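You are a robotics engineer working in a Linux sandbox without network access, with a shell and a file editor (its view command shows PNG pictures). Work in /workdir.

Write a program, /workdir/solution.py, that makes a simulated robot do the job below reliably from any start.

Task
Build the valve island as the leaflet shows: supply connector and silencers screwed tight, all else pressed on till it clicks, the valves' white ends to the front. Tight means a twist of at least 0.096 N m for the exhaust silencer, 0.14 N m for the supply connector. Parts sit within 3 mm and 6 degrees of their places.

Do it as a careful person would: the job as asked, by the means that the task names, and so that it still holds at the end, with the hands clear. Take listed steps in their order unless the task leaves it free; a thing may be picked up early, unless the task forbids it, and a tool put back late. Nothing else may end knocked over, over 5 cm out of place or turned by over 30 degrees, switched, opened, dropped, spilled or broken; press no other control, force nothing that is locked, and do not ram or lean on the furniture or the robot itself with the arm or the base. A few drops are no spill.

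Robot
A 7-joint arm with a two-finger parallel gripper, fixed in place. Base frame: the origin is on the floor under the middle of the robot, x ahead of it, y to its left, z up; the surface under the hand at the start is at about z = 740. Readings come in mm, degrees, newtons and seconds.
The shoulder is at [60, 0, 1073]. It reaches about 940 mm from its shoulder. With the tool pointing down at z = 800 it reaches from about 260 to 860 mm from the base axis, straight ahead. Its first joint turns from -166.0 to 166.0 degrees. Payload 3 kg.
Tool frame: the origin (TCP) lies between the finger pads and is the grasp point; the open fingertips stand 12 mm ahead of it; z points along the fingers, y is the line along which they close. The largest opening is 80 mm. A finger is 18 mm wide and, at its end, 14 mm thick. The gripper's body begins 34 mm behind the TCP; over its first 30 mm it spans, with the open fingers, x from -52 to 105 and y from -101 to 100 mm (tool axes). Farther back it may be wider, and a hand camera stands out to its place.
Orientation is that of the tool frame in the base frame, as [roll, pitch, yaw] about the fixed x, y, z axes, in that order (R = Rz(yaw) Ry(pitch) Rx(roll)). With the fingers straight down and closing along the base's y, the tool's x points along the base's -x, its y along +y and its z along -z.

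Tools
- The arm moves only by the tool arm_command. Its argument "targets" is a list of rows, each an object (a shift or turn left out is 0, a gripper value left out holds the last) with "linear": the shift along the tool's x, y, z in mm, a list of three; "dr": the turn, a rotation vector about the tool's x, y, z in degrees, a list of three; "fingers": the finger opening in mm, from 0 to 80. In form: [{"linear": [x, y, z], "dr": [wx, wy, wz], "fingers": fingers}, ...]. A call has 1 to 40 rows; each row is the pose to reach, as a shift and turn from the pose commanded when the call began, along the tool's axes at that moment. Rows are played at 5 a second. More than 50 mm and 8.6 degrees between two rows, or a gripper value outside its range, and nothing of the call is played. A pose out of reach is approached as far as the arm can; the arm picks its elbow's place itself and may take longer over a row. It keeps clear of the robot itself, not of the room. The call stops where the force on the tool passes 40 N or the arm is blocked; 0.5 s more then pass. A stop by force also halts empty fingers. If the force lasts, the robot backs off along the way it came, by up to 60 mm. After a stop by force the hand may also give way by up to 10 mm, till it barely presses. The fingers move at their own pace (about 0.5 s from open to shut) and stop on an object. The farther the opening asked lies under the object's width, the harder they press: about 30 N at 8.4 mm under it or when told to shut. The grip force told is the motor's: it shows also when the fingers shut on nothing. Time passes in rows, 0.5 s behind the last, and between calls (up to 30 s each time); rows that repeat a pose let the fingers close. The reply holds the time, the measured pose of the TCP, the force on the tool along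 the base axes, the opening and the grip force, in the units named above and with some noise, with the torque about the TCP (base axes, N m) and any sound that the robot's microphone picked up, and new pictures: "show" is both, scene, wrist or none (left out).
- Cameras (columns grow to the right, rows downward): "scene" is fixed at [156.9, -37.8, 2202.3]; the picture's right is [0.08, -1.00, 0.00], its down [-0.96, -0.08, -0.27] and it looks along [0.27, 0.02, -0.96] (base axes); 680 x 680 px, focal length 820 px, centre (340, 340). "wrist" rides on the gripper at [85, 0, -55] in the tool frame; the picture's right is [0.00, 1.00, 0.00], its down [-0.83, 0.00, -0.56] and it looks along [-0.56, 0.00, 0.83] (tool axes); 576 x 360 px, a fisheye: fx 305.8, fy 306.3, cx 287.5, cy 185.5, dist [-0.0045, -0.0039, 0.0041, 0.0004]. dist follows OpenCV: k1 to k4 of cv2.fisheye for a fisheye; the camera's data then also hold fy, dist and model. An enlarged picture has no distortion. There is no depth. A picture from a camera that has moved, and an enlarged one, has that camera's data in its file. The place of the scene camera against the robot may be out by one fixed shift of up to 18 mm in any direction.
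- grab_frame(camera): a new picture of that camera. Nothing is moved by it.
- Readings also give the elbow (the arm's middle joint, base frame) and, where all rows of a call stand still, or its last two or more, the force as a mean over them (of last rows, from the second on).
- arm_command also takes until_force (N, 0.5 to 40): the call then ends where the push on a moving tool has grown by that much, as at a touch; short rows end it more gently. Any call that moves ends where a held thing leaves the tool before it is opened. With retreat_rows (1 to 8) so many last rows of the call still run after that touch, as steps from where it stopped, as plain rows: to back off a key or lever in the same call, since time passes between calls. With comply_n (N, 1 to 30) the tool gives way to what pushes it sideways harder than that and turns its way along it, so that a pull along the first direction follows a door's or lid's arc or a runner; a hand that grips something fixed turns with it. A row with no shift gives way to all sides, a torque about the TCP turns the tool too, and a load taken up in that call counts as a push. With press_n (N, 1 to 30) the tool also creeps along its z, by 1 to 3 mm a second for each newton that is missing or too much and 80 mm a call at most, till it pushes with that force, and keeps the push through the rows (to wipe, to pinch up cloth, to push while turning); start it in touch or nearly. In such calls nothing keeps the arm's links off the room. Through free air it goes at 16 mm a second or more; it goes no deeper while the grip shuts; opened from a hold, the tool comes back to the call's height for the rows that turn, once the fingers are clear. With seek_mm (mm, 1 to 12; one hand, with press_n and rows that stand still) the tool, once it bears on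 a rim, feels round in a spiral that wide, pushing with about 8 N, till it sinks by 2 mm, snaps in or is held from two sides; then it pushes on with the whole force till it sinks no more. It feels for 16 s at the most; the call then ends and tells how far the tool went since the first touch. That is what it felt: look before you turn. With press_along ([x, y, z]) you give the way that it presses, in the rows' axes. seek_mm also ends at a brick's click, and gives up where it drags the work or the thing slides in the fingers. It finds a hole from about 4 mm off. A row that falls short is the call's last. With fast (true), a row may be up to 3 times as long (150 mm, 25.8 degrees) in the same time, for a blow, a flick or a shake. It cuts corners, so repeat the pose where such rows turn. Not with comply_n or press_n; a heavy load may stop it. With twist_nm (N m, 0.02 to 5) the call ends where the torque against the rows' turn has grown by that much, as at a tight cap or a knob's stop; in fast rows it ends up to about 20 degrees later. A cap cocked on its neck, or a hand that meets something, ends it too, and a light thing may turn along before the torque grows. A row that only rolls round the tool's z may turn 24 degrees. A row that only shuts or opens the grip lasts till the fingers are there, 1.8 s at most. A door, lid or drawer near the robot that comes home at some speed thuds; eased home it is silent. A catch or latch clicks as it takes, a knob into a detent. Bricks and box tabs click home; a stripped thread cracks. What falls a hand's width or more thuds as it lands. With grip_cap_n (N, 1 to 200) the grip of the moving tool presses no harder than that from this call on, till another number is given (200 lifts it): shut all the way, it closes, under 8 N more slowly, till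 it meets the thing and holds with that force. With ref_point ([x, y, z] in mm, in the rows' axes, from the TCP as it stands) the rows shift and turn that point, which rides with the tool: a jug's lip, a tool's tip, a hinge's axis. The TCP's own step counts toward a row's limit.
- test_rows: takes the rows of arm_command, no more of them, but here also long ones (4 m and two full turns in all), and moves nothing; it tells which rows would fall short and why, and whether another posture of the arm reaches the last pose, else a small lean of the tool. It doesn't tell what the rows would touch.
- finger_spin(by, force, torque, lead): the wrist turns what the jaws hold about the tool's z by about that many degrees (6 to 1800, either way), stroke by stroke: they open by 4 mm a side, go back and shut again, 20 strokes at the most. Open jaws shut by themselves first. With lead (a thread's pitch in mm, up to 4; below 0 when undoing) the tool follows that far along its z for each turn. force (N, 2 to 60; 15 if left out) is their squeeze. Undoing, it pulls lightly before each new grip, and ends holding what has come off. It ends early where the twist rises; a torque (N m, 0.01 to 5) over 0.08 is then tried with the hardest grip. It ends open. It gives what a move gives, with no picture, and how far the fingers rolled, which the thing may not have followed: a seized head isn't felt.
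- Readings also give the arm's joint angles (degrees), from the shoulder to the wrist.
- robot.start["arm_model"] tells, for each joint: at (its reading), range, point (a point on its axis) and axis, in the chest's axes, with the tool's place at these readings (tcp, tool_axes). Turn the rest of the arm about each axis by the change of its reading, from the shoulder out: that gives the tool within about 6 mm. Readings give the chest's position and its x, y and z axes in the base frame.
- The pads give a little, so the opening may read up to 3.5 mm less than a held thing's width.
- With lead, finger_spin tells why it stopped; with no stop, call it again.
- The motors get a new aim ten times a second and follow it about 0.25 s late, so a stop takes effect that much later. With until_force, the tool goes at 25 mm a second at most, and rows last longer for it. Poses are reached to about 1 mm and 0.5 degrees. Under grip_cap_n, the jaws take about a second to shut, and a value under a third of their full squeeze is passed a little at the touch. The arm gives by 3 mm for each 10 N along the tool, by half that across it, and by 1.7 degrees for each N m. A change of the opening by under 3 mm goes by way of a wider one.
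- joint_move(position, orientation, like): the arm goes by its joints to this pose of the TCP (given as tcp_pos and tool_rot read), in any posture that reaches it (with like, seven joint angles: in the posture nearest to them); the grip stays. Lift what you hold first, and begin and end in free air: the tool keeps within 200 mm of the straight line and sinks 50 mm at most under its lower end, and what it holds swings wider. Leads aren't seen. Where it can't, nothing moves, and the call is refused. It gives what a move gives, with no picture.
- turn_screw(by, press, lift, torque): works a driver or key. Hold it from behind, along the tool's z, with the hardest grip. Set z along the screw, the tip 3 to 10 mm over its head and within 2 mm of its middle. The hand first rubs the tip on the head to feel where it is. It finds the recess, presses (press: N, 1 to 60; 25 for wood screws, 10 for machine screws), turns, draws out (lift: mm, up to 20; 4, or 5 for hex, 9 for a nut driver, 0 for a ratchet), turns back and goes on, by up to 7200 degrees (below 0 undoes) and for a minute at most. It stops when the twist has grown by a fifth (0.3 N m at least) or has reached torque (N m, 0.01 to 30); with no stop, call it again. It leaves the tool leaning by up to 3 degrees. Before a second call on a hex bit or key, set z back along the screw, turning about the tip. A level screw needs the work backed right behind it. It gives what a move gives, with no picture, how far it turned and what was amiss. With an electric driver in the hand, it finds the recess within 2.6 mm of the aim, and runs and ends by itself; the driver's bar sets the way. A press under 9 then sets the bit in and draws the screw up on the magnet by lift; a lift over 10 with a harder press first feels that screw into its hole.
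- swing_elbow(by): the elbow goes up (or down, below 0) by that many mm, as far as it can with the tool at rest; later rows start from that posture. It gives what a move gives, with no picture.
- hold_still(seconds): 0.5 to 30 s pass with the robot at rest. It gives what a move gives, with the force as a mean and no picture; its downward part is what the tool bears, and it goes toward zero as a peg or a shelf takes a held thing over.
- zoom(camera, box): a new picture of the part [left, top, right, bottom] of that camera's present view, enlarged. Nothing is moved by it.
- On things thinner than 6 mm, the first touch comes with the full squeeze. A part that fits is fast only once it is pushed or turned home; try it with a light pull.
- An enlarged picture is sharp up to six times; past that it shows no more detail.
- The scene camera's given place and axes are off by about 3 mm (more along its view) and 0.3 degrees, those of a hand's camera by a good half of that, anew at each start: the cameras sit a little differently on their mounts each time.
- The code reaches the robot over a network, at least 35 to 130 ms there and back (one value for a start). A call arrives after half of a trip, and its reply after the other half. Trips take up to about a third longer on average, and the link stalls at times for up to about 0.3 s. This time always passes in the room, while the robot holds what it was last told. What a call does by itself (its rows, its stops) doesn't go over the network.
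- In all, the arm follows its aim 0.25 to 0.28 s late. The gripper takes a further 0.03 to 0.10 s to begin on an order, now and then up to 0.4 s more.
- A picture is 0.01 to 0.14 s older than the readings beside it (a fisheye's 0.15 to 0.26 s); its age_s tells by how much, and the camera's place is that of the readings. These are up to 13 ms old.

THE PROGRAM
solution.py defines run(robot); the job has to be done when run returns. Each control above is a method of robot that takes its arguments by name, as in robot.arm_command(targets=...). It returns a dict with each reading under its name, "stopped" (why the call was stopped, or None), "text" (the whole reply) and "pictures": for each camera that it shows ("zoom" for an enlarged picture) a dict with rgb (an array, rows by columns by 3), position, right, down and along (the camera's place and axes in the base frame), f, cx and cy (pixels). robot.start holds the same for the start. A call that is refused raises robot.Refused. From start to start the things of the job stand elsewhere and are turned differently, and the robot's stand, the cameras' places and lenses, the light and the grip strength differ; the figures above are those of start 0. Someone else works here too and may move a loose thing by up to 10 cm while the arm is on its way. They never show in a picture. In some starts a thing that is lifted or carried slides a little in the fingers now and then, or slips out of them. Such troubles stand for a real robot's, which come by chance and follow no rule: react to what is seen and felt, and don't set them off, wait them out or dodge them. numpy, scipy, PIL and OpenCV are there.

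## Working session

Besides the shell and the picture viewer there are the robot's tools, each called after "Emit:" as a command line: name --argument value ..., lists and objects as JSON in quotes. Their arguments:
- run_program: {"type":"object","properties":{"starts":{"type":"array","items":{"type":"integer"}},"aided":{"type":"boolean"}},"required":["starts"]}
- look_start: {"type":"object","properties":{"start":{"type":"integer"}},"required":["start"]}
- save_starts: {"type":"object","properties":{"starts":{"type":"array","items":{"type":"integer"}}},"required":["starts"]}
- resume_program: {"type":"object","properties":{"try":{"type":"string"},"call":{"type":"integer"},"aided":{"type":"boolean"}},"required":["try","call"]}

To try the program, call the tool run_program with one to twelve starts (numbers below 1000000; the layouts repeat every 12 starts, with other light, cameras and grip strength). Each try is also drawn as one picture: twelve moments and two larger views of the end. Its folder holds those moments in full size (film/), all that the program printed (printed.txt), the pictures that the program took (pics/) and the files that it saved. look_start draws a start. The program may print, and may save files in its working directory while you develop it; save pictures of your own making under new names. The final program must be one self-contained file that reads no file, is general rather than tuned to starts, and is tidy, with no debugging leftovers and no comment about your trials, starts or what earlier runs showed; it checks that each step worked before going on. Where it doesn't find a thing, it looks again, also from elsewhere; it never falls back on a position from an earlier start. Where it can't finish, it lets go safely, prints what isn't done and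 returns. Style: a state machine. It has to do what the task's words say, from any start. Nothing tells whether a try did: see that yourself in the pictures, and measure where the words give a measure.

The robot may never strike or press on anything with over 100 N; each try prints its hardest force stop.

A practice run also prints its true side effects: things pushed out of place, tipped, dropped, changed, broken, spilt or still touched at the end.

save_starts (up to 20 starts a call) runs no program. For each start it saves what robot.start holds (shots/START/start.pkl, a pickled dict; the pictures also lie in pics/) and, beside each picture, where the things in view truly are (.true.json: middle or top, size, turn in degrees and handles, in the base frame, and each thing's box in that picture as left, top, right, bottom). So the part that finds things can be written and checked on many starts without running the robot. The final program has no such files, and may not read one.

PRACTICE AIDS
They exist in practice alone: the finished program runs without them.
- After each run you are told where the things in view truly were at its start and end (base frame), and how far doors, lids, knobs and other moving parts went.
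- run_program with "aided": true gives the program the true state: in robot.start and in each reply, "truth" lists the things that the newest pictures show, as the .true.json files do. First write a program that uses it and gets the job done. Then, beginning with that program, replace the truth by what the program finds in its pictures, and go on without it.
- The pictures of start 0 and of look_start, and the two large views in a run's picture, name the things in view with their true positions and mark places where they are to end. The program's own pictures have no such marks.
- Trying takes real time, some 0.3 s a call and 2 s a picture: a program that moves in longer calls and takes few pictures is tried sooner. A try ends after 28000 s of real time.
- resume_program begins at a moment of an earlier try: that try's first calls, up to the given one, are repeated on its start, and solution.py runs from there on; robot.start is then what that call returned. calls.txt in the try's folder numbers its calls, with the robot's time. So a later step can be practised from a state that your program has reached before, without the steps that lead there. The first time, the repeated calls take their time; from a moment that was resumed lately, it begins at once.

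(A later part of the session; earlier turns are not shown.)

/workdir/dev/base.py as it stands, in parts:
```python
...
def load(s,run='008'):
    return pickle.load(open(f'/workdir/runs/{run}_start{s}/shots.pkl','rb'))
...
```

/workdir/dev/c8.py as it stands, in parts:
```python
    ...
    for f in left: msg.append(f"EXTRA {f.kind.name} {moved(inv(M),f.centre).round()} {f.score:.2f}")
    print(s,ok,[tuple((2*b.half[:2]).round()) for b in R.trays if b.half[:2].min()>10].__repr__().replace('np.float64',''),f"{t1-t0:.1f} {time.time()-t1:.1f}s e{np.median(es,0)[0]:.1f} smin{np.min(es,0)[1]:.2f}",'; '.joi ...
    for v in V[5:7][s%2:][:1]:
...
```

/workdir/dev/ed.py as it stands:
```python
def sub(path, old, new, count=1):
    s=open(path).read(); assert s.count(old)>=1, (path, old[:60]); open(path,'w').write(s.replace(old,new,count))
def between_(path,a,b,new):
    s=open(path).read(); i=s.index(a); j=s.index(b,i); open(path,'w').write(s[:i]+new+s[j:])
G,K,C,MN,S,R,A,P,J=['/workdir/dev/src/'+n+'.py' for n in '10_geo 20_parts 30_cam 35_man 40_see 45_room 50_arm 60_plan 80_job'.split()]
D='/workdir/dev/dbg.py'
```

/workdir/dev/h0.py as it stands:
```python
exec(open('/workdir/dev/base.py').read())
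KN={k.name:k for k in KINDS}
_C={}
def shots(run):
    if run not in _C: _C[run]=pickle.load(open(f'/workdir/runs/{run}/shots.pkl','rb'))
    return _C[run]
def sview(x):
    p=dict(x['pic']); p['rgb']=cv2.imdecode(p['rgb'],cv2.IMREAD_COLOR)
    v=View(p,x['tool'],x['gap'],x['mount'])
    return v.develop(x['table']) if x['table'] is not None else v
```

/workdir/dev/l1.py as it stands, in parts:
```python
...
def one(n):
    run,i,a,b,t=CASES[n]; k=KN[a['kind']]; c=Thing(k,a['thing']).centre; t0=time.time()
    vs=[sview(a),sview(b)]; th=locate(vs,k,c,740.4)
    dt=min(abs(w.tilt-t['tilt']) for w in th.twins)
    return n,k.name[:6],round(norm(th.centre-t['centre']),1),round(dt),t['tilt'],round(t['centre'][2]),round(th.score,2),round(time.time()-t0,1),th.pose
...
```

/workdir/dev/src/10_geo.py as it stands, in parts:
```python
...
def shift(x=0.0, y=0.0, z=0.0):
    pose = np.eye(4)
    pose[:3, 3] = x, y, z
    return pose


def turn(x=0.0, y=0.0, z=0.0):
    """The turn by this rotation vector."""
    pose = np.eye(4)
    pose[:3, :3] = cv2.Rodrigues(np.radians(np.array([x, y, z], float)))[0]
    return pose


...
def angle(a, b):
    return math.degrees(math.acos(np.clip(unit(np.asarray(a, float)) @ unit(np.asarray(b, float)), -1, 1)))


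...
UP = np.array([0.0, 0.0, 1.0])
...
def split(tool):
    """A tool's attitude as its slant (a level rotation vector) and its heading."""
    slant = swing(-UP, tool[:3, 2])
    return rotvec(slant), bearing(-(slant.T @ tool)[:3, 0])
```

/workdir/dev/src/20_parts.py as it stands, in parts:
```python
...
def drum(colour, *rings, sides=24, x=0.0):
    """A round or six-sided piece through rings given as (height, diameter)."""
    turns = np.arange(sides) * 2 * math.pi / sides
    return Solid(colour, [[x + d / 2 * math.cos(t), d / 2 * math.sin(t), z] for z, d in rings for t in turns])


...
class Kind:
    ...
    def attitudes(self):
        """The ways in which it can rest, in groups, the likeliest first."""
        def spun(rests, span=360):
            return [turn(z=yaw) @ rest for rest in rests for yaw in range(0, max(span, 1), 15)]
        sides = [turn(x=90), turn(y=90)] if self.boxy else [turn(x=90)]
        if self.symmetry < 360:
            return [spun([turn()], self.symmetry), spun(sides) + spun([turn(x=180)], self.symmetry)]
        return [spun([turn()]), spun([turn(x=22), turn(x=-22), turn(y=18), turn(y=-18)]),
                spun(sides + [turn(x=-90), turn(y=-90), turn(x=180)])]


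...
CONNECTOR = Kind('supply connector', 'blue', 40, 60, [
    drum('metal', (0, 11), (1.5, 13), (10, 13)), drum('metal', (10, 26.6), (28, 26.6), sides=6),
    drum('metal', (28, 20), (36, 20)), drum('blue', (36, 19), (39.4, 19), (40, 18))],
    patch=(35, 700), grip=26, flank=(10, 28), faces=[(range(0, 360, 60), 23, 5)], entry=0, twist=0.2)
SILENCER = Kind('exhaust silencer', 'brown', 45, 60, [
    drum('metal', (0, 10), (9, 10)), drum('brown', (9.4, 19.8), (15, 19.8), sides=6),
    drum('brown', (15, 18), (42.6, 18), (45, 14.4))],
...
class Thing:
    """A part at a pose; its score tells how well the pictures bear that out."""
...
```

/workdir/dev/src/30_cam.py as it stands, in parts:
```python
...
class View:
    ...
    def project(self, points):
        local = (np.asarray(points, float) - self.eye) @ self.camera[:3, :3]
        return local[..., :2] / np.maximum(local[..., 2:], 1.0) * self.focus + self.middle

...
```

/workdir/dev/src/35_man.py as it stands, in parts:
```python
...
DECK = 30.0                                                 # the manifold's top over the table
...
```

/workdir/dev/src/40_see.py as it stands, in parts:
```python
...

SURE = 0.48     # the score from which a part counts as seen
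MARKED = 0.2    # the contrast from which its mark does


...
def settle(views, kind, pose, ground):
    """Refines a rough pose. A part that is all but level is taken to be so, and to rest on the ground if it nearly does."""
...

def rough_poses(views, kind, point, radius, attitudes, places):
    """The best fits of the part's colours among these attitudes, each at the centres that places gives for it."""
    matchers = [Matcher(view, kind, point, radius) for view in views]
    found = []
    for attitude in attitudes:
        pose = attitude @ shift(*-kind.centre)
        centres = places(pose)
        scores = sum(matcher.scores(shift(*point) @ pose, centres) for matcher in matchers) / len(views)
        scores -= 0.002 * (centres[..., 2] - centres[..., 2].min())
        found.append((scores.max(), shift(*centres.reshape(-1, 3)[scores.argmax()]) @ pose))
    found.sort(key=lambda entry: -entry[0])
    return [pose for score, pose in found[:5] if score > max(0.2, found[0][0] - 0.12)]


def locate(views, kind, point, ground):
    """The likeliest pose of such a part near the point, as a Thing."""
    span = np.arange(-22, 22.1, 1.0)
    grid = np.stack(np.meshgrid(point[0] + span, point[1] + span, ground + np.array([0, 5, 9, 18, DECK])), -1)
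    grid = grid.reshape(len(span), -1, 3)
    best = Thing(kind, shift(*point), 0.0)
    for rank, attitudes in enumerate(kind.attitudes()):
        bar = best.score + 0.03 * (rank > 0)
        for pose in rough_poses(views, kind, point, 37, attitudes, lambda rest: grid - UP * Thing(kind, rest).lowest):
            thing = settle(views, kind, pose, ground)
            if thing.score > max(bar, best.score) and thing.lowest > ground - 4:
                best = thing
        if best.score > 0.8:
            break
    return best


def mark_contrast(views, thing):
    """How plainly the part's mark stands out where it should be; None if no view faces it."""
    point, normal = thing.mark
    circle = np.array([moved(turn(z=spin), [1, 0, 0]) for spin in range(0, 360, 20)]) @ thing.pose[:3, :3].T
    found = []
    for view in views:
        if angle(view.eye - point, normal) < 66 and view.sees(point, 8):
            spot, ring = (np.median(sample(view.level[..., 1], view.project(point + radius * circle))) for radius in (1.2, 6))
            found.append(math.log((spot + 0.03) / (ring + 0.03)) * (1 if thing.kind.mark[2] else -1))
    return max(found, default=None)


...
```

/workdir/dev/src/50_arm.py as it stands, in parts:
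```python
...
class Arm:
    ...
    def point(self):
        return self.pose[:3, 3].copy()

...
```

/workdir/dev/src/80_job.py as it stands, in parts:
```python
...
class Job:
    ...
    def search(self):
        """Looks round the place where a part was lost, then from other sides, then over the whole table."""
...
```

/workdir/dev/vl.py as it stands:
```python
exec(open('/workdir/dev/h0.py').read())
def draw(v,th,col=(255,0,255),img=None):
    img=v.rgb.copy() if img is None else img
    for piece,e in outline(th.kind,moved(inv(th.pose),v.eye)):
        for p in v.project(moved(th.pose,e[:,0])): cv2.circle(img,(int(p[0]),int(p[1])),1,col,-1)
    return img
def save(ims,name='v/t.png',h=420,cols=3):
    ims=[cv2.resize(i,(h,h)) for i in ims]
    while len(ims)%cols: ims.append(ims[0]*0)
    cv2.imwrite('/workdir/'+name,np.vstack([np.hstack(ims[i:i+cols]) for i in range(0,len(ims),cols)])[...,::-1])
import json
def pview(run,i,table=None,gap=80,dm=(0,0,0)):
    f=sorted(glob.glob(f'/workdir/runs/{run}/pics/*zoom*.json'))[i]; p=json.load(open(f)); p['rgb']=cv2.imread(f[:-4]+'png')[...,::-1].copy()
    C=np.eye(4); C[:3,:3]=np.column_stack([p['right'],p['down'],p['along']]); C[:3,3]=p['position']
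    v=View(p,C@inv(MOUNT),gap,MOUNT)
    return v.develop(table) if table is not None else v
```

Emit:
run_program --starts '[89,90,91]' --aided true

```text
start 89: the program ran to its end; ended at 819 s after 394 calls; force stops 0; side effects: none; picture: runs/022_start89/film.png
truly, at the start (base frame, mm): double valve middle [569.0, 290.0, 764.0], turned -90.0 degrees; single valve middle [571.0, 391.0, 756.0], turned 77.0 degrees; blanking cover middle [750.0, 244.0, 749.0], turned -137.0 degrees; single valve middle [569.0, 206.0, 761.0], turned -90.0 degrees; double valve middle [586.0, 251.0, 764.0], turned -108.0 degrees; solenoid coil middle [465.0, 256.0, 757.0], turned -120.0 degrees; hose fitting middle [526.0, -500.0, 755.0], turned 176.0 degrees; solenoid coil middle [482.0, -12.0, 757.0], turned 3.0 degrees; hose fitting middle [456.0, -85.0, 755.0], turned 166.0 degrees; solenoid coil middle [697.0, 88.0, 757.0], turned -90.0 degrees; hose fitting middle [771.0, -306.0, 755.0], turned -150.0 degrees; solenoid coil middle [599.0, 157.0, 762.0], turned -90.0 degrees; hose fitting middle [704.0, -384.0, 755.0], turned 33.0 degrees; exhaust silencer middle [617.0, -297.0, 771.0], turned -94.0 degrees; exhaust silencer middle [612.0, -357.0, 771.0], turned -94.0 degrees; supply connector middle [608.0, -417.0, 768.0], turned -94.0 degrees
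truly, at the end (base frame, mm): double valve middle [569.0, 290.0, 764.0], turned -90.0 degrees; single valve middle [571.0, 391.0, 756.0], turned 77.0 degrees; blanking cover middle [750.0, 244.0, 749.0], turned -137.0 degrees; single valve middle [569.0, 206.0, 761.0], turned -90.0 degrees; double valve middle [586.0, 251.0, 764.0], turned -108.0 degrees; solenoid coil middle [465.0, 256.0, 757.0], turned -120.0 degrees; hose fitting middle [526.0, -500.0, 755.0], turned 176.0 degrees; solenoid coil middle [482.0, -12.0, 757.0], turned 3.0 degrees; hose fitting middle [456.0, -85.0, 755.0], turned 166.0 degrees; solenoid coil middle [697.0, 88.0, 757.0], turned -90.0 degrees; hose fitting middle [771.0, -306.0, 755.0], turned -150.0 degrees; solenoid coil middle [599.0, 157.0, 762.0], turned -90.0 degrees; hose fitting middle [704.0, -384.0, 755.0], turned 33.0 degrees; exhaust silencer middle [616.0, -182.0, 784.0], turned -48.0 degrees; exhaust silencer middle [558.0, -182.0, 784.0], turned -31.0 degrees; supply connector middle [586.0, 62.0, 780.0], turned 43.0 degrees
, -182.3, 797.0] F [-0.1, 0.1, -0.1] T [-0.01, 0.01, 0.0] gap 28.5 360.0
   662    > fing {'by': 360, 'force': 15, 'torque': 0.14, 'lead': 1.5} |  |  | p [557.7, -182.2, 796.0] F [0.5, 0.6, -0.9] T [-0.02, 0.01, 0.03] gap 28.5 360.0
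   697    > fing {'by': 360, 'force': 15, 'torque': 0.14, 'lead': 1.5} | the twist at the wrist rose to the torque asked for |  | p [557.8, -182.2, 795.5] F [-0.5, -0.1, -1.1] T [0.0, 0.02, 0.0] gap 28.5 340.0
   699 screw -> confirm (0.2s #72) 
   699 VAR exhaust silencer yaw0 -73.0
   702 VAR  high spin [120.0  ] yaw -77.0
   714 VAR  low spin [20.0 the twist at the wrist r ] yaw -77.0
   761 VAR  low on gap 17.8 F 32.3 -77:0.36 -77:0.36 -77:0.25 -77:0.27 -77:0.21 -77:0.15 -77:0.10 -77:0.07
   806 VAR  off gap 17.9 F 32.0 -74:-0.18 -71:-0.09 -68:-0.14 -65:-0.11 -61:-0.10 -58:-0.08 -55:-0.06 -51:-0.05 -48:0.02 -44:0.02 -41:-0.02 -38:0.00 -35:-0.00 -31:-0.01
   809 confirm -> next_step (0.1s #98) done True err[0.3, -0.2, -0.1] dyaw 0.0 tilt 0.0/0
   817 inspect -> next_step (0.5s #102) +++
   819 inspect ->  (0.1s #103) +++
The valve island is built.

start 90: the program ran to its end; ended at 821 s after 395 calls; force stops 0; side effects: none; picture: runs/022_start90/film.png
truly, at the start (base frame, mm): double valve middle [197.0, 678.0, 764.0], turned -45.0 degrees; single valve middle [116.0, 784.0, 756.0], turned 26.0 degrees; blanking cover middle [104.0, 516.0, 749.0], turned -146.0 degrees; single valve middle [256.0, 619.0, 761.0], turned -45.0 degrees; double valve middle [227.0, 649.0, 764.0], turned 135.0 degrees; solenoid coil middle [323.0, 442.0, 757.0], turned 149.0 degrees; hose fitting middle [664.0, 454.0, 755.0], turned 17.0 degrees; solenoid coil middle [543.0, 557.0, 757.0], turned -69.0 degrees; hose fitting middle [372.0, 380.0, 755.0], turned 149.0 degrees; solenoid coil middle [255.0, 489.0, 757.0], turned 45.0 degrees; hose fitting middle [531.0, 51.0, 755.0], turned -66.0 degrees; solenoid coil middle [502.0, 615.0, 757.0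], turned 86.0 degrees; hose fitting middle [506.0, 299.0, 755.0], turned -174.0 degrees; exhaust silencer middle [641.0, 318.0, 771.0], turned -42.0 degrees; exhaust silencer middle [685.0, 277.0, 771.0], turned -42.0 degrees; supply connector middle [791.0, 109.0, 760.0], turned 33.0 degrees
truly, at the end (base frame, mm): double valve middle [197.0, 678.0, 764.0], turned -45.0 degrees; single valve middle [116.0, 784.0, 756.0], turned 26.0 degrees; blanking cover middle [104.0, 516.0, 749.0], turned -146.0 degrees; single valve middle [256.0, 619.0, 761.0], turned -45.0 degrees; double valve middle [227.0, 649.0, 764.0], turned 135.0 degrees; solenoid coil middle [323.0, 442.0, 757.0], turned 149.0 degrees; hose fitting middle [664.0, 454.0, 755.0], turned 17.0 degrees; solenoid coil middle [543.0, 557.0, 757.0], turned -69.0 degrees; hose fitting middle [372.0, 380.0, 755.0], turned 149.0 degrees; solenoid coil middle [255.0, 489.0, 757.0], turned 45.0 degrees; hose fitting middle [531.0, 51.0, 755.0], turned -66.0 degrees; solenoid coil middle [502.0, 615.0, 757.0], turned 86.0 degrees; hose fitting middle [506.0, 299.0, 755.0], turned -174.0 degrees; exhaust silencer middle [564.0, 378.0, 784.0], turned -19.0 degrees; exhaust silencer middle [523.0, 337.0, 784.0], turned -165.0 degrees; supply connector middle [370.0, 529.0, 780.0], turned 145.0 degrees
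 |  | p [523.3, 337.0, 797.5] F [-0.1, -0.5, -0.4] T [-0.02, 0.0, 0.02] gap 28.4 360.0
   673    > fing {'by': 360, 'force': 15, 'torque': 0.14, 'lead': 1.5} |  |  | p [522.9, 336.3, 797.4] F [0.1, -0.3, 0.3] T [-0.03, 0.01, 0.0] gap 28.8 360.0
   703    > fing {'by': 360, 'force': 15, 'torque': 0.14, 'lead': 1.5} | the twist at the wrist rose to the torque asked for |  | p [523.2, 336.5, 796.8] F [0.5, -0.2, -0.4] T [0.01, -0.01, -0.04] gap 28.2 143.0
   706 screw -> confirm (0.2s #72) 
   706 VAR exhaust silencer yaw0 170.0
   709 VAR  high spin [120.0  ] yaw 166.0
   721 VAR  low spin [120.0  ] yaw 166.0
   763 VAR  low on gap 18.7 F 25.4 166:0.01 166:0.01 166:-0.01 166:0.00 166:0.09 166:0.19 166:0.18 166:0.15
   808 VAR  off gap 17.5 F 25.8 166:-0.05 166:-0.08 166:-0.06 167:-0.12 169:-0.07 171:-0.12 174:-0.08 177:-0.08 180:-0.10 -177:-0.09 -174:-0.07 -171:-0.05 -168:-0.03 -165:-0.01
   811 confirm -> next_step (0.1s #98) done True err[0.0, -0.2, -0.3] dyaw 0.0 tilt 0.0/0
   819 inspect -> next_step (0.6s #102) +++
   821 inspect ->  (0.1s #103) +++
The valve island is built.

start 91: the program ran to its end; ended at 903 s after 434 calls; force stops 0; side effects: none; picture: runs/022_start91/film.png
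truly, at the start (base frame, mm): double valve middle [237.0, 685.0, 764.0], turned -48.0 degrees; single valve middle [209.0, 717.0, 761.0], turned 132.0 degrees; blanking cover middle [334.0, 673.0, 754.0], turned -162.0 degrees; single valve middle [402.0, 400.0, 756.0], turned -31.0 degrees; double valve middle [265.0, 654.0, 764.0], turned 132.0 degrees; solenoid coil middle [330.0, 827.0, 757.0], turned 69.0 degrees; hose fitting middle [825.0, 78.0, 755.0], turned 19.0 degrees; solenoid coil middle [171.0, 489.0, 757.0], turned -134.0 degrees; hose fitting middle [437.0, 440.0, 755.0], turned 51.0 degrees; solenoid coil middle [482.0, 643.0, 757.0], turned 107.0 degrees; hose fitting middle [790.0, 258.0, 755.0], turned -174.0 degrees; solenoid coil middle [242.0, 488.0, 757.0], turned 150.0 degrees; hose fitting middle [682.0, 448.0, 755.0], turned 163.0 degrees; exhaust silencer middle [658.0, 262.0, 771.0], turned -47.0 degrees; exhaust silencer middle [699.0, 218.0, 771.0], turned -47.0 degrees; supply connector middle [787.0, 55.0, 752.0], turned -176.0 degrees
truly, at the end (base frame, mm): double valve middle [237.0, 685.0, 764.0], turned -48.0 degrees; single valve middle [209.0, 717.0, 761.0], turned 132.0 degrees; blanking cover middle [334.0, 673.0, 754.0], turned -162.0 degrees; single valve middle [402.0, 400.0, 756.0], turned -31.0 degrees; double valve middle [265.0, 654.0, 764.0], turned 132.0 degrees; solenoid coil middle [330.0, 827.0, 757.0], turned 69.0 degrees; hose fitting middle [825.0, 78.0, 755.0], turned 19.0 degrees; solenoid coil middle [171.0, 489.0, 757.0], turned -134.0 degrees; hose fitting middle [437.0, 440.0, 755.0], turned 51.0 degrees; solenoid coil middle [482.0, 643.0, 757.0], turned 107.0 degrees; hose fitting middle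 [790.0, 258.0, 755.0], turned -174.0 degrees; solenoid coil middle [242.0, 488.0, 757.0], turned 150.0 degrees; hose fitting middle [682.0, 448.0, 755.0], turned 163.0 degrees; exhaust silencer middle [635.0, 378.0, 784.0], turned -1.0 degrees; exhaust silencer middle [594.0, 337.0, 784.0], turned -1.0 degrees; supply connector middle [441.0, 529.0, 780.0], turned -34.0 degrees
 [-0.3, 0.7, 0.1] T [0.02, 0.0, 0.0] gap 28.4 360.0
   772    > fing {'by': 360, 'force': 15, 'torque': 0.14, 'lead': 1.5} |  |  | p [593.3, 336.2, 797.4] F [-0.2, 0.7, -0.1] T [-0.02, -0.02, -0.02] gap 28.4 360.0
   784    > fing {'by': 360, 'force': 15, 'torque': 0.14, 'lead': 1.5} | the twist at the wrist rose to the torque asked for |  | p [593.2, 336.3, 797.3] F [0.5, 0.7, 0.2] T [0.01, -0.02, 0.02] gap 28.2 1.0
   786 screw -> confirm (0.1s #80) 
   786 VAR exhaust silencer yaw0 -41.0
   789 VAR  high spin [19.0 the twist at the wrist r ] yaw -42.0
   805 VAR  low spin [1.0 the twist at the wrist r ] yaw -44.0
   845 VAR  low on gap 18.0 F 35.8 -44:0.32 -44:0.28 -44:0.22 -44:0.17 -44:0.12 -44:0.08 -44:0.06 -44:0.08
   890 VAR  off gap 17.5 F 36.3 -42:-0.14 -39:-0.15 -36:-0.14 -33:-0.10 -30:-0.11 -27:-0.11 -24:-0.06 -21:-0.07 -17:-0.04 -14:-0.00 -11:0.00 -8:-0.03 -4:-0.01 -1:-0.03
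   893 confirm -> next_step (0.1s #106) done True err[0.1, -0.1, -0.3] dyaw 0.0 tilt 0.0/0
   900 inspect -> next_step (0.4s #110) +++
   902 inspect ->  (0.1s #111) +++
The valve island is built.
```

```bash
cd /workdir; grep -h VAR runs/022_*/printed.txt | sed 's/  */ /g'
```

```text
 212 VAR supply connector yaw0 7.0
 215 VAR high spin [1.0 the twist at the wrist r ] yaw 2.0
 273 VAR off gap 22.6 F 31.5 4:-0.16 7:-0.22 10:-0.20 13:-0.18 16:-0.15 19:-0.15 22:-0.06 25:-0.10 28:-0.04 31:-0.00 34:-0.02 37:0.00 40:-0.02 43:-0.02
 444 VAR exhaust silencer yaw0 -81.0
 447 VAR high spin [29.0 the twist at the wrist r ] yaw -89.0
 464 VAR low spin [10.0 the twist at the wrist r ] yaw -90.0
 504 VAR low on gap 17.3 F 32.5 -90:0.30 -90:0.33 -90:0.30 -90:0.33 -90:0.23 -90:0.20 -90:0.18 -90:0.14
 549 VAR off gap 18.3 F 32.2 -87:-0.13 -84:-0.16 -81:-0.15 -78:-0.14 -75:-0.13 -72:-0.09 -69:-0.05 -66:-0.06 -63:-0.01 -60:0.00 -57:-0.02 -54:-0.00 -51:-0.02 -48:-0.02
 699 VAR exhaust silencer yaw0 -73.0
 702 VAR high spin [120.0 ] yaw -77.0
 714 VAR low spin [20.0 the twist at the wrist r ] yaw -77.0
 761 VAR low on gap 17.8 F 32.3 -77:0.36 -77:0.36 -77:0.25 -77:0.27 -77:0.21 -77:0.15 -77:0.10 -77:0.07
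 806 VAR off gap 17.9 F 32.0 -74:-0.18 -71:-0.09 -68:-0.14 -65:-0.11 -61:-0.10 -58:-0.08 -55:-0.06 -51:-0.05 -48:0.02 -44:0.02 -41:-0.02 -38:0.00 -35:-0.00 -31:-0.01
 214 VAR supply connector yaw0 110.0
 217 VAR high spin [1.0 the twist at the wrist r ] yaw 104.0
 272 VAR off gap 23.0 F 26.2 105:-0.23 109:-0.23 111:-0.22 114:-0.18 117:-0.15 121:-0.12 123:-0.11 126:-0.07 129:-0.05 133:-0.01 136:-0.03 138:0.00 141:0.00 145:-0.04
 426 VAR exhaust silencer yaw0 -44.0
 429 VAR high spin [120.0 ] yaw -45.0
 441 VAR low spin [120.0 ] yaw -45.0
 491 VAR low on gap 17.9 F 25.6 -45:0.02 -45:0.05 -45:0.02 -45:0.04 -45:0.18 -45:0.18 -45:0.20 -45:0.22
 536 VAR off gap 17.5 F 25.9 -45:-0.04 -45:-0.08 -45:-0.06 -45:-0.10 -44:-0.11 -42:-0.13 -40:-0.11 -37:-0.13 -34:-0.11 -31:-0.09 -28:-0.11 -25:-0.07 -22:-0.05 -19:-0.02
 706 VAR exhaust silencer yaw0 170.0
 709 VAR high spin [120.0 ] yaw 166.0
 721 VAR low spin [120.0 ] yaw 166.0
 763 VAR low on gap 18.7 F 25.4 166:0.01 166:0.01 166:-0.01 166:0.00 166:0.09 166:0.19 166:0.18 166:0.15
 808 VAR off gap 17.5 F 25.8 166:-0.05 166:-0.08 166:-0.06 167:-0.12 169:-0.07 171:-0.12 174:-0.08 177:-0.08 180:-0.10 -177:-0.09 -174:-0.07 -171:-0.05 -168:-0.03 -165:-0.01
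 295 VAR supply connector yaw0 -70.0
 298 VAR high spin [1.0 the twist at the wrist r ] yaw -75.0
 355 VAR off gap 23.1 F 36.6 -73:-0.21 -70:-0.23 -67:-0.13 -64:-0.14 -62:-0.13 -58:-0.11 -56:-0.09 -52:-0.05 -49:-0.01 -46:-0.04 -43:-0.02 -41:-0.01 -37:-0.01 -34:-0.03
 508 VAR exhaust silencer yaw0 -41.0
 511 VAR high spin [22.0 the twist at the wrist r ] yaw -39.0
 527 VAR low spin [102.0 the twist at the wrist r ] yaw -44.0
 586 VAR low on gap 17.3 F 36.1 -44:0.35 -44:0.34 -44:0.30 -44:0.35 -44:0.27 -44:0.21 -44:0.13 -44:0.18
 633 VAR off gap 18.2 F 36.1 -41:-0.18 -38:-0.13 -35:-0.11 -32:-0.13 -29:-0.09 -26:-0.08 -23:-0.05 -20:-0.03 -17:-0.02 -14:0.00 -10:-0.01 -7:-0.02 -5:-0.01 -1:0.00
 786 VAR exhaust silencer yaw0 -41.0
 789 VAR high spin [19.0 the twist at the wrist r ] yaw -42.0
 805 VAR low spin [1.0 the twist at the wrist r ] yaw -44.0
 845 VAR low on gap 18.0 F 35.8 -44:0.32 -44:0.28 -44:0.22 -44:0.17 -44:0.12 -44:0.08 -44:0.06 -44:0.08
 890 VAR off gap 17.5 F 36.3 -42:-0.14 -39:-0.15 -36:-0.14 -33:-0.10 -30:-0.11 -27:-0.11 -24:-0.06 -21:-0.07 -17:-0.04 -14:-0.00 -11:0.00 -8:-0.03 -4:-0.01 -1:-0.03
```

```bash
cd /workdir; rm -rf dev/src_bak2; cp -r dev/src dev/src_bak2; cat > /tmp/p1.py <<'E'
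exec(open('/workdir/dev/ed.py').read())
sub(K,'''        sides = [turn(x=90), turn(y=90)] if self.boxy else [turn(x=90)]
        if self.symmetry < 360:
            return [spun([turn()], self.symmetry), spun(sides) + spun([turn(x=180)], self.symmetry)]
        return [spun([turn()]), spun([turn(x=22), turn(x=-22), turn(y=18), turn(y=-18)]),
                spun(sides + [turn(x=-90), turn(y=-90), turn(x=180)])]
''','''
        def tipped(*angles):
            ways = {0: [0], 60: [0, 30], 180: [0, 90], 360: [0, 90, 180, 270]}[self.symmetry]
            return spun([turn(x=tilt) @ turn(z=way) for tilt in angles for way in ways])

        return [spun([turn()], self.symmetry), tipped(20), tipped(90) + spun([turn(x=180)], self.symmetry),
                tipped(42, 64, 118)]
''')
sub(S,'''    found.sort(key=lambda entry: -entry[0])
    return [pose for score, pose in found[:5] if score > max(0.2, found[0][0] - 0.12)]
''','''    found.sort(key=lambda entry: -entry[0])
    poses = []
    for score, pose in found:
        alike = sum(angle(pose[:3, 2], other[:3, 2]) < 35 for other in poses)
        if score > max(0.2, found[0][0] - (0.12 if kind.boxy else 0.25)) and alike < (4 if kind.boxy else 2):
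            poses.append(pose)
    return poses[:8]
''')
E
python3 /tmp/p1.py; cat > dev/l3.py <<'E'
exec(open('/workdir/dev/vl.py').read())
run='020_start84'
tc=np.median([pview(run,i).rgb[100:300].reshape(-1,3) for i in range(1,5)],(0,1))
for pair in ((22,23),(25,26),(18,19),(18,19,20),(22,23,24)):
    vs=[pview(run,i,tc) for i in pair]
    for seed in ((636.7,64,783),(602,71,785),(615,68,762)):
        t0=time.time(); th=locate(vs,CONNECTOR,np.array(seed,float),740.4); print(pair,seed,(th.centre-[602.3,70.8,785]).round(1),round(th.tilt),round(th.score,2),round(time.time()-t0,1))
E
export OMP_NUM_THREADS=1; python3 dev/l3.py; time python3 dev/l1.py | sed 's/np.float64//g'
```

```text
(22, 23) (636.7, 64, 783) [35.  -3.5 -1.1] 83 0.49 0.9
(22, 23) (602, 71, 785) [0.7 0.7 1.5] 63 0.69 0.7
(22, 23) (615, 68, 762) [1.  0.7 1.5] 61 0.67 0.9
(25, 26) (636.7, 64, 783) [34.4 -3.7 -1.2] 81 0.48 1.0
(25, 26) (602, 71, 785) [-0.2  0.3  3.3] 64 0.67 0.8
(25, 26) (615, 68, 762) [2.1 1.1 0.3] 61 0.64 1.0
(18, 19) (636.7, 64, 783) [35.5 -8.6 -0.2] 93 0.43 1.0
(18, 19) (602, 71, 785) [0.1 0.7 0.8] 64 0.72 0.7
(18, 19) (615, 68, 762) [0.1 0.7 0.8] 64 0.73 0.7
(18, 19, 20) (636.7, 64, 783) [ 34.1 -10.3   3.2] 95 0.51 1.3
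(18, 19, 20) (602, 71, 785) [0.5 0.9 0.4] 64 0.71 1.1
(18, 19, 20) (615, 68, 762) [0.6 0.9 0.1] 63 0.72 1.1
(22, 23, 24) (636.7, 64, 783) [15.4  0.1 -8.5] 19 0.32 1.5
(22, 23, 24) (602, 71, 785) [0.8 1.  0.8] 63 0.64 1.2
(22, 23, 24) (615, 68, 762) [2.  1.4 0.1] 60 0.64 1.3
276 cases; mean time 0.8 max 2.5
double valve 21 good 20 scores [0.71 0.81 0.9 ]
     ('017_start55', 163) (115, 'double', (10.2), 13, 0, 789, (0.56))
single valve 53 good 52 scores [0.66 0.81 0.87]
     ('018_start78', 88) (229, 'single', (32.0), 33, 90, 783, (0.52))
blanking cover 14 good 13 scores [0.73 0.78 0.88]
     ('018_start82', 120) (260, 'blanki', (1.7), 8, 24, 752, (0.85))
exhaust silencer 34 good 30 scores [0.74 0.75 0.79]
     ('017_start59', 148) (160, 'exhaus', (8.1), 2, 90, 749, (0.73))
     ('018_start75', 38) (209, 'exhaus', (2.7), 1, 90, 767, (0.72))
     ('018_start81', 52) (248, 'exhaus', (2.5), 1, 90, 749, (0.75))
     ('018_start82', 110) (259, 'exhaus', (2.6), 1, 90, 767, (0.73))
solenoid coil 60 good 54 scores [0.67 0.75 0.84]
     ('017_start49', 110) (26, 'soleno', (2.9), 4, 90, 754, (0.75))
     ('017_start49', 125) (28, 'soleno', (3.4), 3, 90, 754, (0.67))
     ('017_start53', 201) (67, 'soleno', (2.9), 4, 90, 754, (0.69))
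     ('017_start53', 239) (70, 'soleno', (3.8), 3, 90, 754, (0.71))
     ('017_start59', 244) (167, 'soleno', (2.6), 0, 90, 752, (0.89))
     ('018_start73', 168) (196, 'soleno', (2.4), 8, 180, 757, (0.75))
supply connector 27 good 27 scores [0.58 0.66 0.7 ]
hose fitting 67 good 64 scores [0.76 0.82 0.91]
     ('017_start50', 195) (39, 'hose f', (10.6), 90, 90, 747, (0.3))
     ('017_start55', 225) (116, 'hose f', (59.9), 25, 90, 747, (0.53))
     ('018_start81', 179) (255, 'hose f', (6.3), 24, 0, 785, (0.64))
real	1m46.269s
user	3m28.005s
sys	0m2.552s
```

```bash
cd /workdir; cat > dev/l4.py <<'E'
exec(open('/workdir/dev/vl.py').read())
CASES=pickle.load(open('/workdir/dev/lcases.pkl','rb')); R=pickle.load(open('/workdir/dev/lres.pkl','rb')); ims=[[],[]]
for n in map(int,sys.argv[1:]):
    run,i,a,b,t=CASES[n]
    for k,x in enumerate((a,b)):
        v=sview(x); im=draw(v,Thing(KN[a['kind']],R[n][8])); p=v.project(np.array(t['centre'],float)); cv2.circle(im,(int(p[0]),int(p[1])),6,(0,255,255),2); ims[k].append(im[60:-60,60:-60])
save(ims[0]+ims[1],h=300,cols=len(ims[0]))
E
python3 dev/l4.py 255 229 116 39 160
```

```text
(no output)
```

View /workdir/v/t.png

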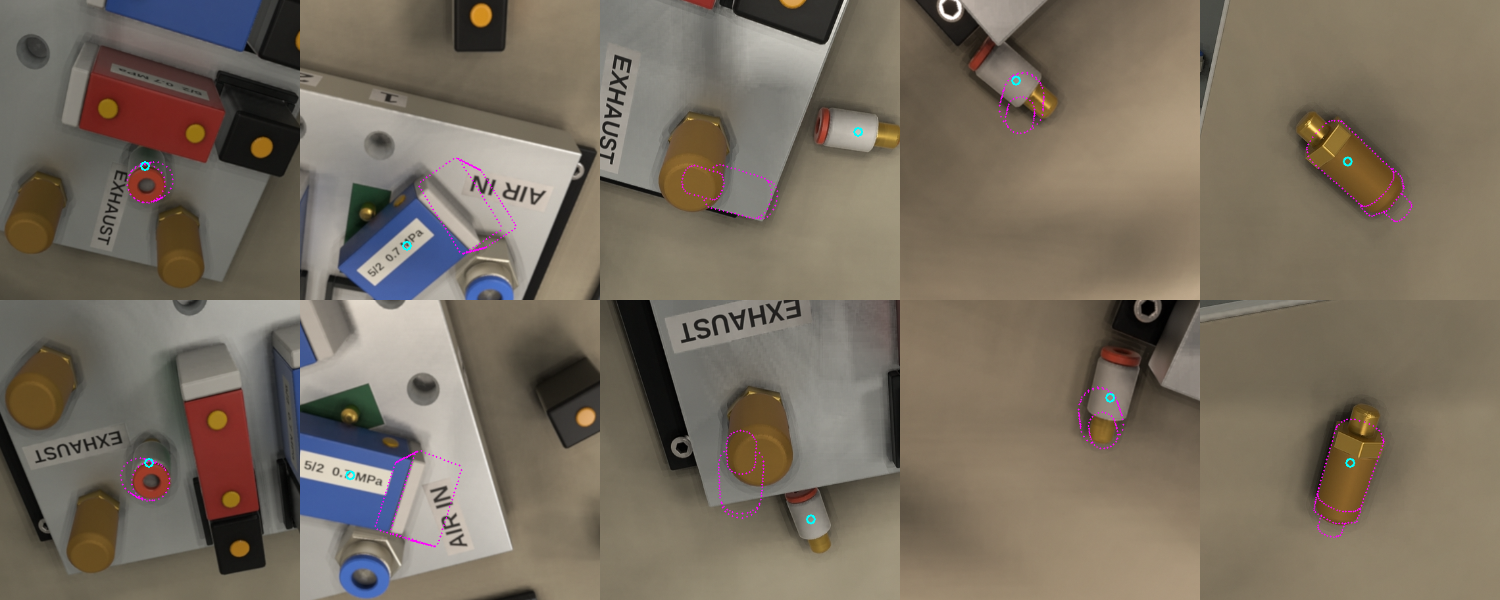

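```bash
cd /workdir; cat > /tmp/p2.py <<'E'
exec(open('/workdir/dev/ed.py').read())
sub(K,"drum('metal', (0, 10), (9, 10))","drum('brown', (0, 8.6), (1, 10), (9.4, 10))")
sub(K,'''        return [spun([turn()], self.symmetry), tipped(20), tipped(90) + spun([turn(x=180)], self.symmetry),
                tipped(42, 64, 118)]
''','''        return [spun([turn()], self.symmetry), tipped(20) if self.boxy else [],
                tipped(90) + spun([turn(x=180)], self.symmetry), tipped(42, 64, 118)]
''')
between_(S,'def locate(','def mark_contrast','''def locate(views, kind, point, ground, radius=22):
    """The likeliest pose of such a part within the radius of the point, as a Thing."""
    span = np.arange(-radius, radius + 1)
    heights = ground + np.array([0, 5, 9, 18, DECK, DECK + 6])
    grid = np.stack(np.meshgrid(point[0] + span, point[1] + span, heights), -1).reshape(len(span), -1, 3)
    best = Thing(kind, shift(*point), 0.0)
    for rank, attitudes in enumerate(kind.attitudes()):
        bar = best.score + 0.03 * (rank > 0)
        for pose in rough_poses(views, kind, point, radius + 15, attitudes, grid):
            thing = settle(views, kind, pose, ground)
            if thing.score > max(bar, best.score) and thing.lowest > ground - 4:
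                best = thing
        if best.score > 0.8:
            break
    return best


''')
sub(S,'''attitudes, places):
    """The best fits of the part's colours among these attitudes, each at the centres that places gives for it."""''','''attitudes, grid):
    """The best fits of the part's colours among these attitudes, resting on any point of the grid."""''')
sub(S,"centres = places(pose)","centres = grid - UP * Thing(kind, pose).lowest")
sub(S,"SURE = 0.48     # the score from which a part counts as seen\n","SURE = 0.48     # the score from which a part counts as seen\nPLAIN = 0.6     # the score from which its pose is trusted without a wider search\n")
E
python3 /tmp/p2.py; sed -i 's/th=locate(vs,k,c,740.4)$/th=locate(vs,k,c,740.4); th=th if th.score>PLAIN else max(th,locate(vs,k,c,740.4,48),key=lambda t:t.score)/' dev/l1.py; export OMP_NUM_THREADS=1; time python3 dev/l1.py | sed 's/np.float64//g'
```

```text
276 cases; mean time 0.7 max 5.4
double valve 21 good 21 scores [0.71 0.81 0.89]
single valve 53 good 53 scores [0.66 0.81 0.87]
blanking cover 14 good 13 scores [0.73 0.78 0.88]
     ('018_start82', 120) (260, 'blanki', (1.7), 8, 24, 752, (0.85))
exhaust silencer 34 good 33 scores [0.76 0.82 0.85]
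     ('018_start75', 38) (209, 'exhaus', (3.1), 1, 90, 767, (0.79))
solenoid coil 60 good 54 scores [0.67 0.75 0.84]
     ('017_start49', 110) (26, 'soleno', (2.9), 4, 90, 754, (0.75))
     ('017_start49', 125) (28, 'soleno', (3.4), 3, 90, 754, (0.67))
     ('017_start53', 201) (67, 'soleno', (2.9), 4, 90, 754, (0.69))
     ('017_start53', 239) (70, 'soleno', (3.8), 3, 90, 754, (0.71))
     ('017_start59', 244) (167, 'soleno', (2.6), 0, 90, 752, (0.89))
     ('018_start73', 168) (196, 'soleno', (2.4), 8, 180, 757, (0.75))
supply connector 27 good 27 scores [0.58 0.66 0.7 ]
hose fitting 67 good 66 scores [0.58 0.82 0.91]
     ('017_start55', 225) (116, 'hose f', (71.6), 0, 90, 747, (0.5))
real	1m39.262s
user	3m14.331s
sys	0m2.489s
```

```bash
cd /workdir; cat > dev/pp.py <<'E'
import sys,glob,re
for d in sorted(glob.glob(f'runs/{sys.argv[1]}_*')):
    out=[]; state=''; step=''
    for l in open(d+'/printed.txt'):
        m=re.search(r'next_step -> (\w+).*=== (\w+) \w+ .*?(\w+) try',l)
        if m: state=m[1]; step=m[2][:3]+m[3][:1]
        if ' > ' in l:
            h=l.split('|')[2].strip()
            if 'pop' in h: out.append(f"{'POP'*h.count('pop')}@{step}{'f' if state=='feel_top' else ''}")
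            if state=='feel_top' and 'snap' in h: out.append('re:'+step)
    print(d[5:],' '.join(out))
E
python3 dev/pp.py 019; python3 dev/pp.py 018; grep -h GRIP runs/*/printed.txt | head -6; grep -h "heard\|sound" runs/019_start100/calls.txt | head -3
```

```text
019_start100 POP@sol2 re:sol1 POP@sol5 re:sol4
019_start101 POP@sol2 re:sol1 POP@sol5 re:sol4 POP@hos2 re:hos1
019_start102 POP@sol2 re:sol1 POP@sol5 re:sol4
019_start103 POP@sol2 re:sol1 POP@sol5 re:sol4 POP@hos2 re:hos1
019_start104 POP@sol2 re:sol1 POP@sol5 re:sol4 POP@hos5 re:hos4
019_start105 POP@sol2 re:sol1 POP@sol5 re:sol4 POP@hos2 re:hos1 POP@hos5 re:hos4
019_start106 POPPOP@sol2 re:sol1 re:sol2 POP@sol5 re:sol4
019_start107 POP@sol2 re:sol1 POP@sol5 re:sol4
019_start108 POP@sol2 re:sol1 POP@sol5 re:sol4
019_start109 POP@sol2 re:sol1 POP@sol5 re:sol4
019_start110 POP@sol2 POP@sol2 re:sol1 re:sol2 POP@sol5 re:sol4
019_start111 POP@sol2 re:sol1 POP@sol1f re:sol1 POP@sol5 POP@hos5 re:hos4
018_start72 POP@sol2 re:sol1 POP@sol5 re:sol4 POP@hos5 re:hos4
018_start73 POP@sol2 re:sol1 POP@sol5 re:sol4
018_start74 POP@sol2 re:sol1 POP@sol5
018_start75 POP@sol2 re:sol1 POP@sol5 re:sol4
018_start76 POP@sol2 re:sol1 POP@sol5 re:sol4
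018_start77 POP@sol2 re:sol1 POP@sol5 re:sol4
018_start78 POP@sol2 re:sol1 POP@sol5 re:sol4 POP@hos5 re:hos4
018_start79 POPPOP@sol2 re:sol1 re:sol2 POP@sol5 re:sol4 POP@hos5 re:hos4
018_start80 POP@sol2 re:sol1 POP@sol5 re:sol4
018_start81 POPPOP@sol2 re:sol1 re:sol2 POP@sol5 re:sol4 POP@hos5 re:hos4
018_start82 POP@sol2 re:sol1 POP@sol5 re:sol4 POP@hos2 re:hos1
018_start83 POP@sol2 re:sol1 POP@sol5 re:sol4 POP@hos5 re:hos4
   342 GRIP 40 40 0.8 39.6
   346 GRIP 40 41 1.3 41.0
   349 GRIP 41 45 0.9 44.5
   352 GRIP 45 0 1.0 0.0
   355 GRIP 0 2 0.9 2.1
   358 GRIP 2 0 1.3 0.1
```

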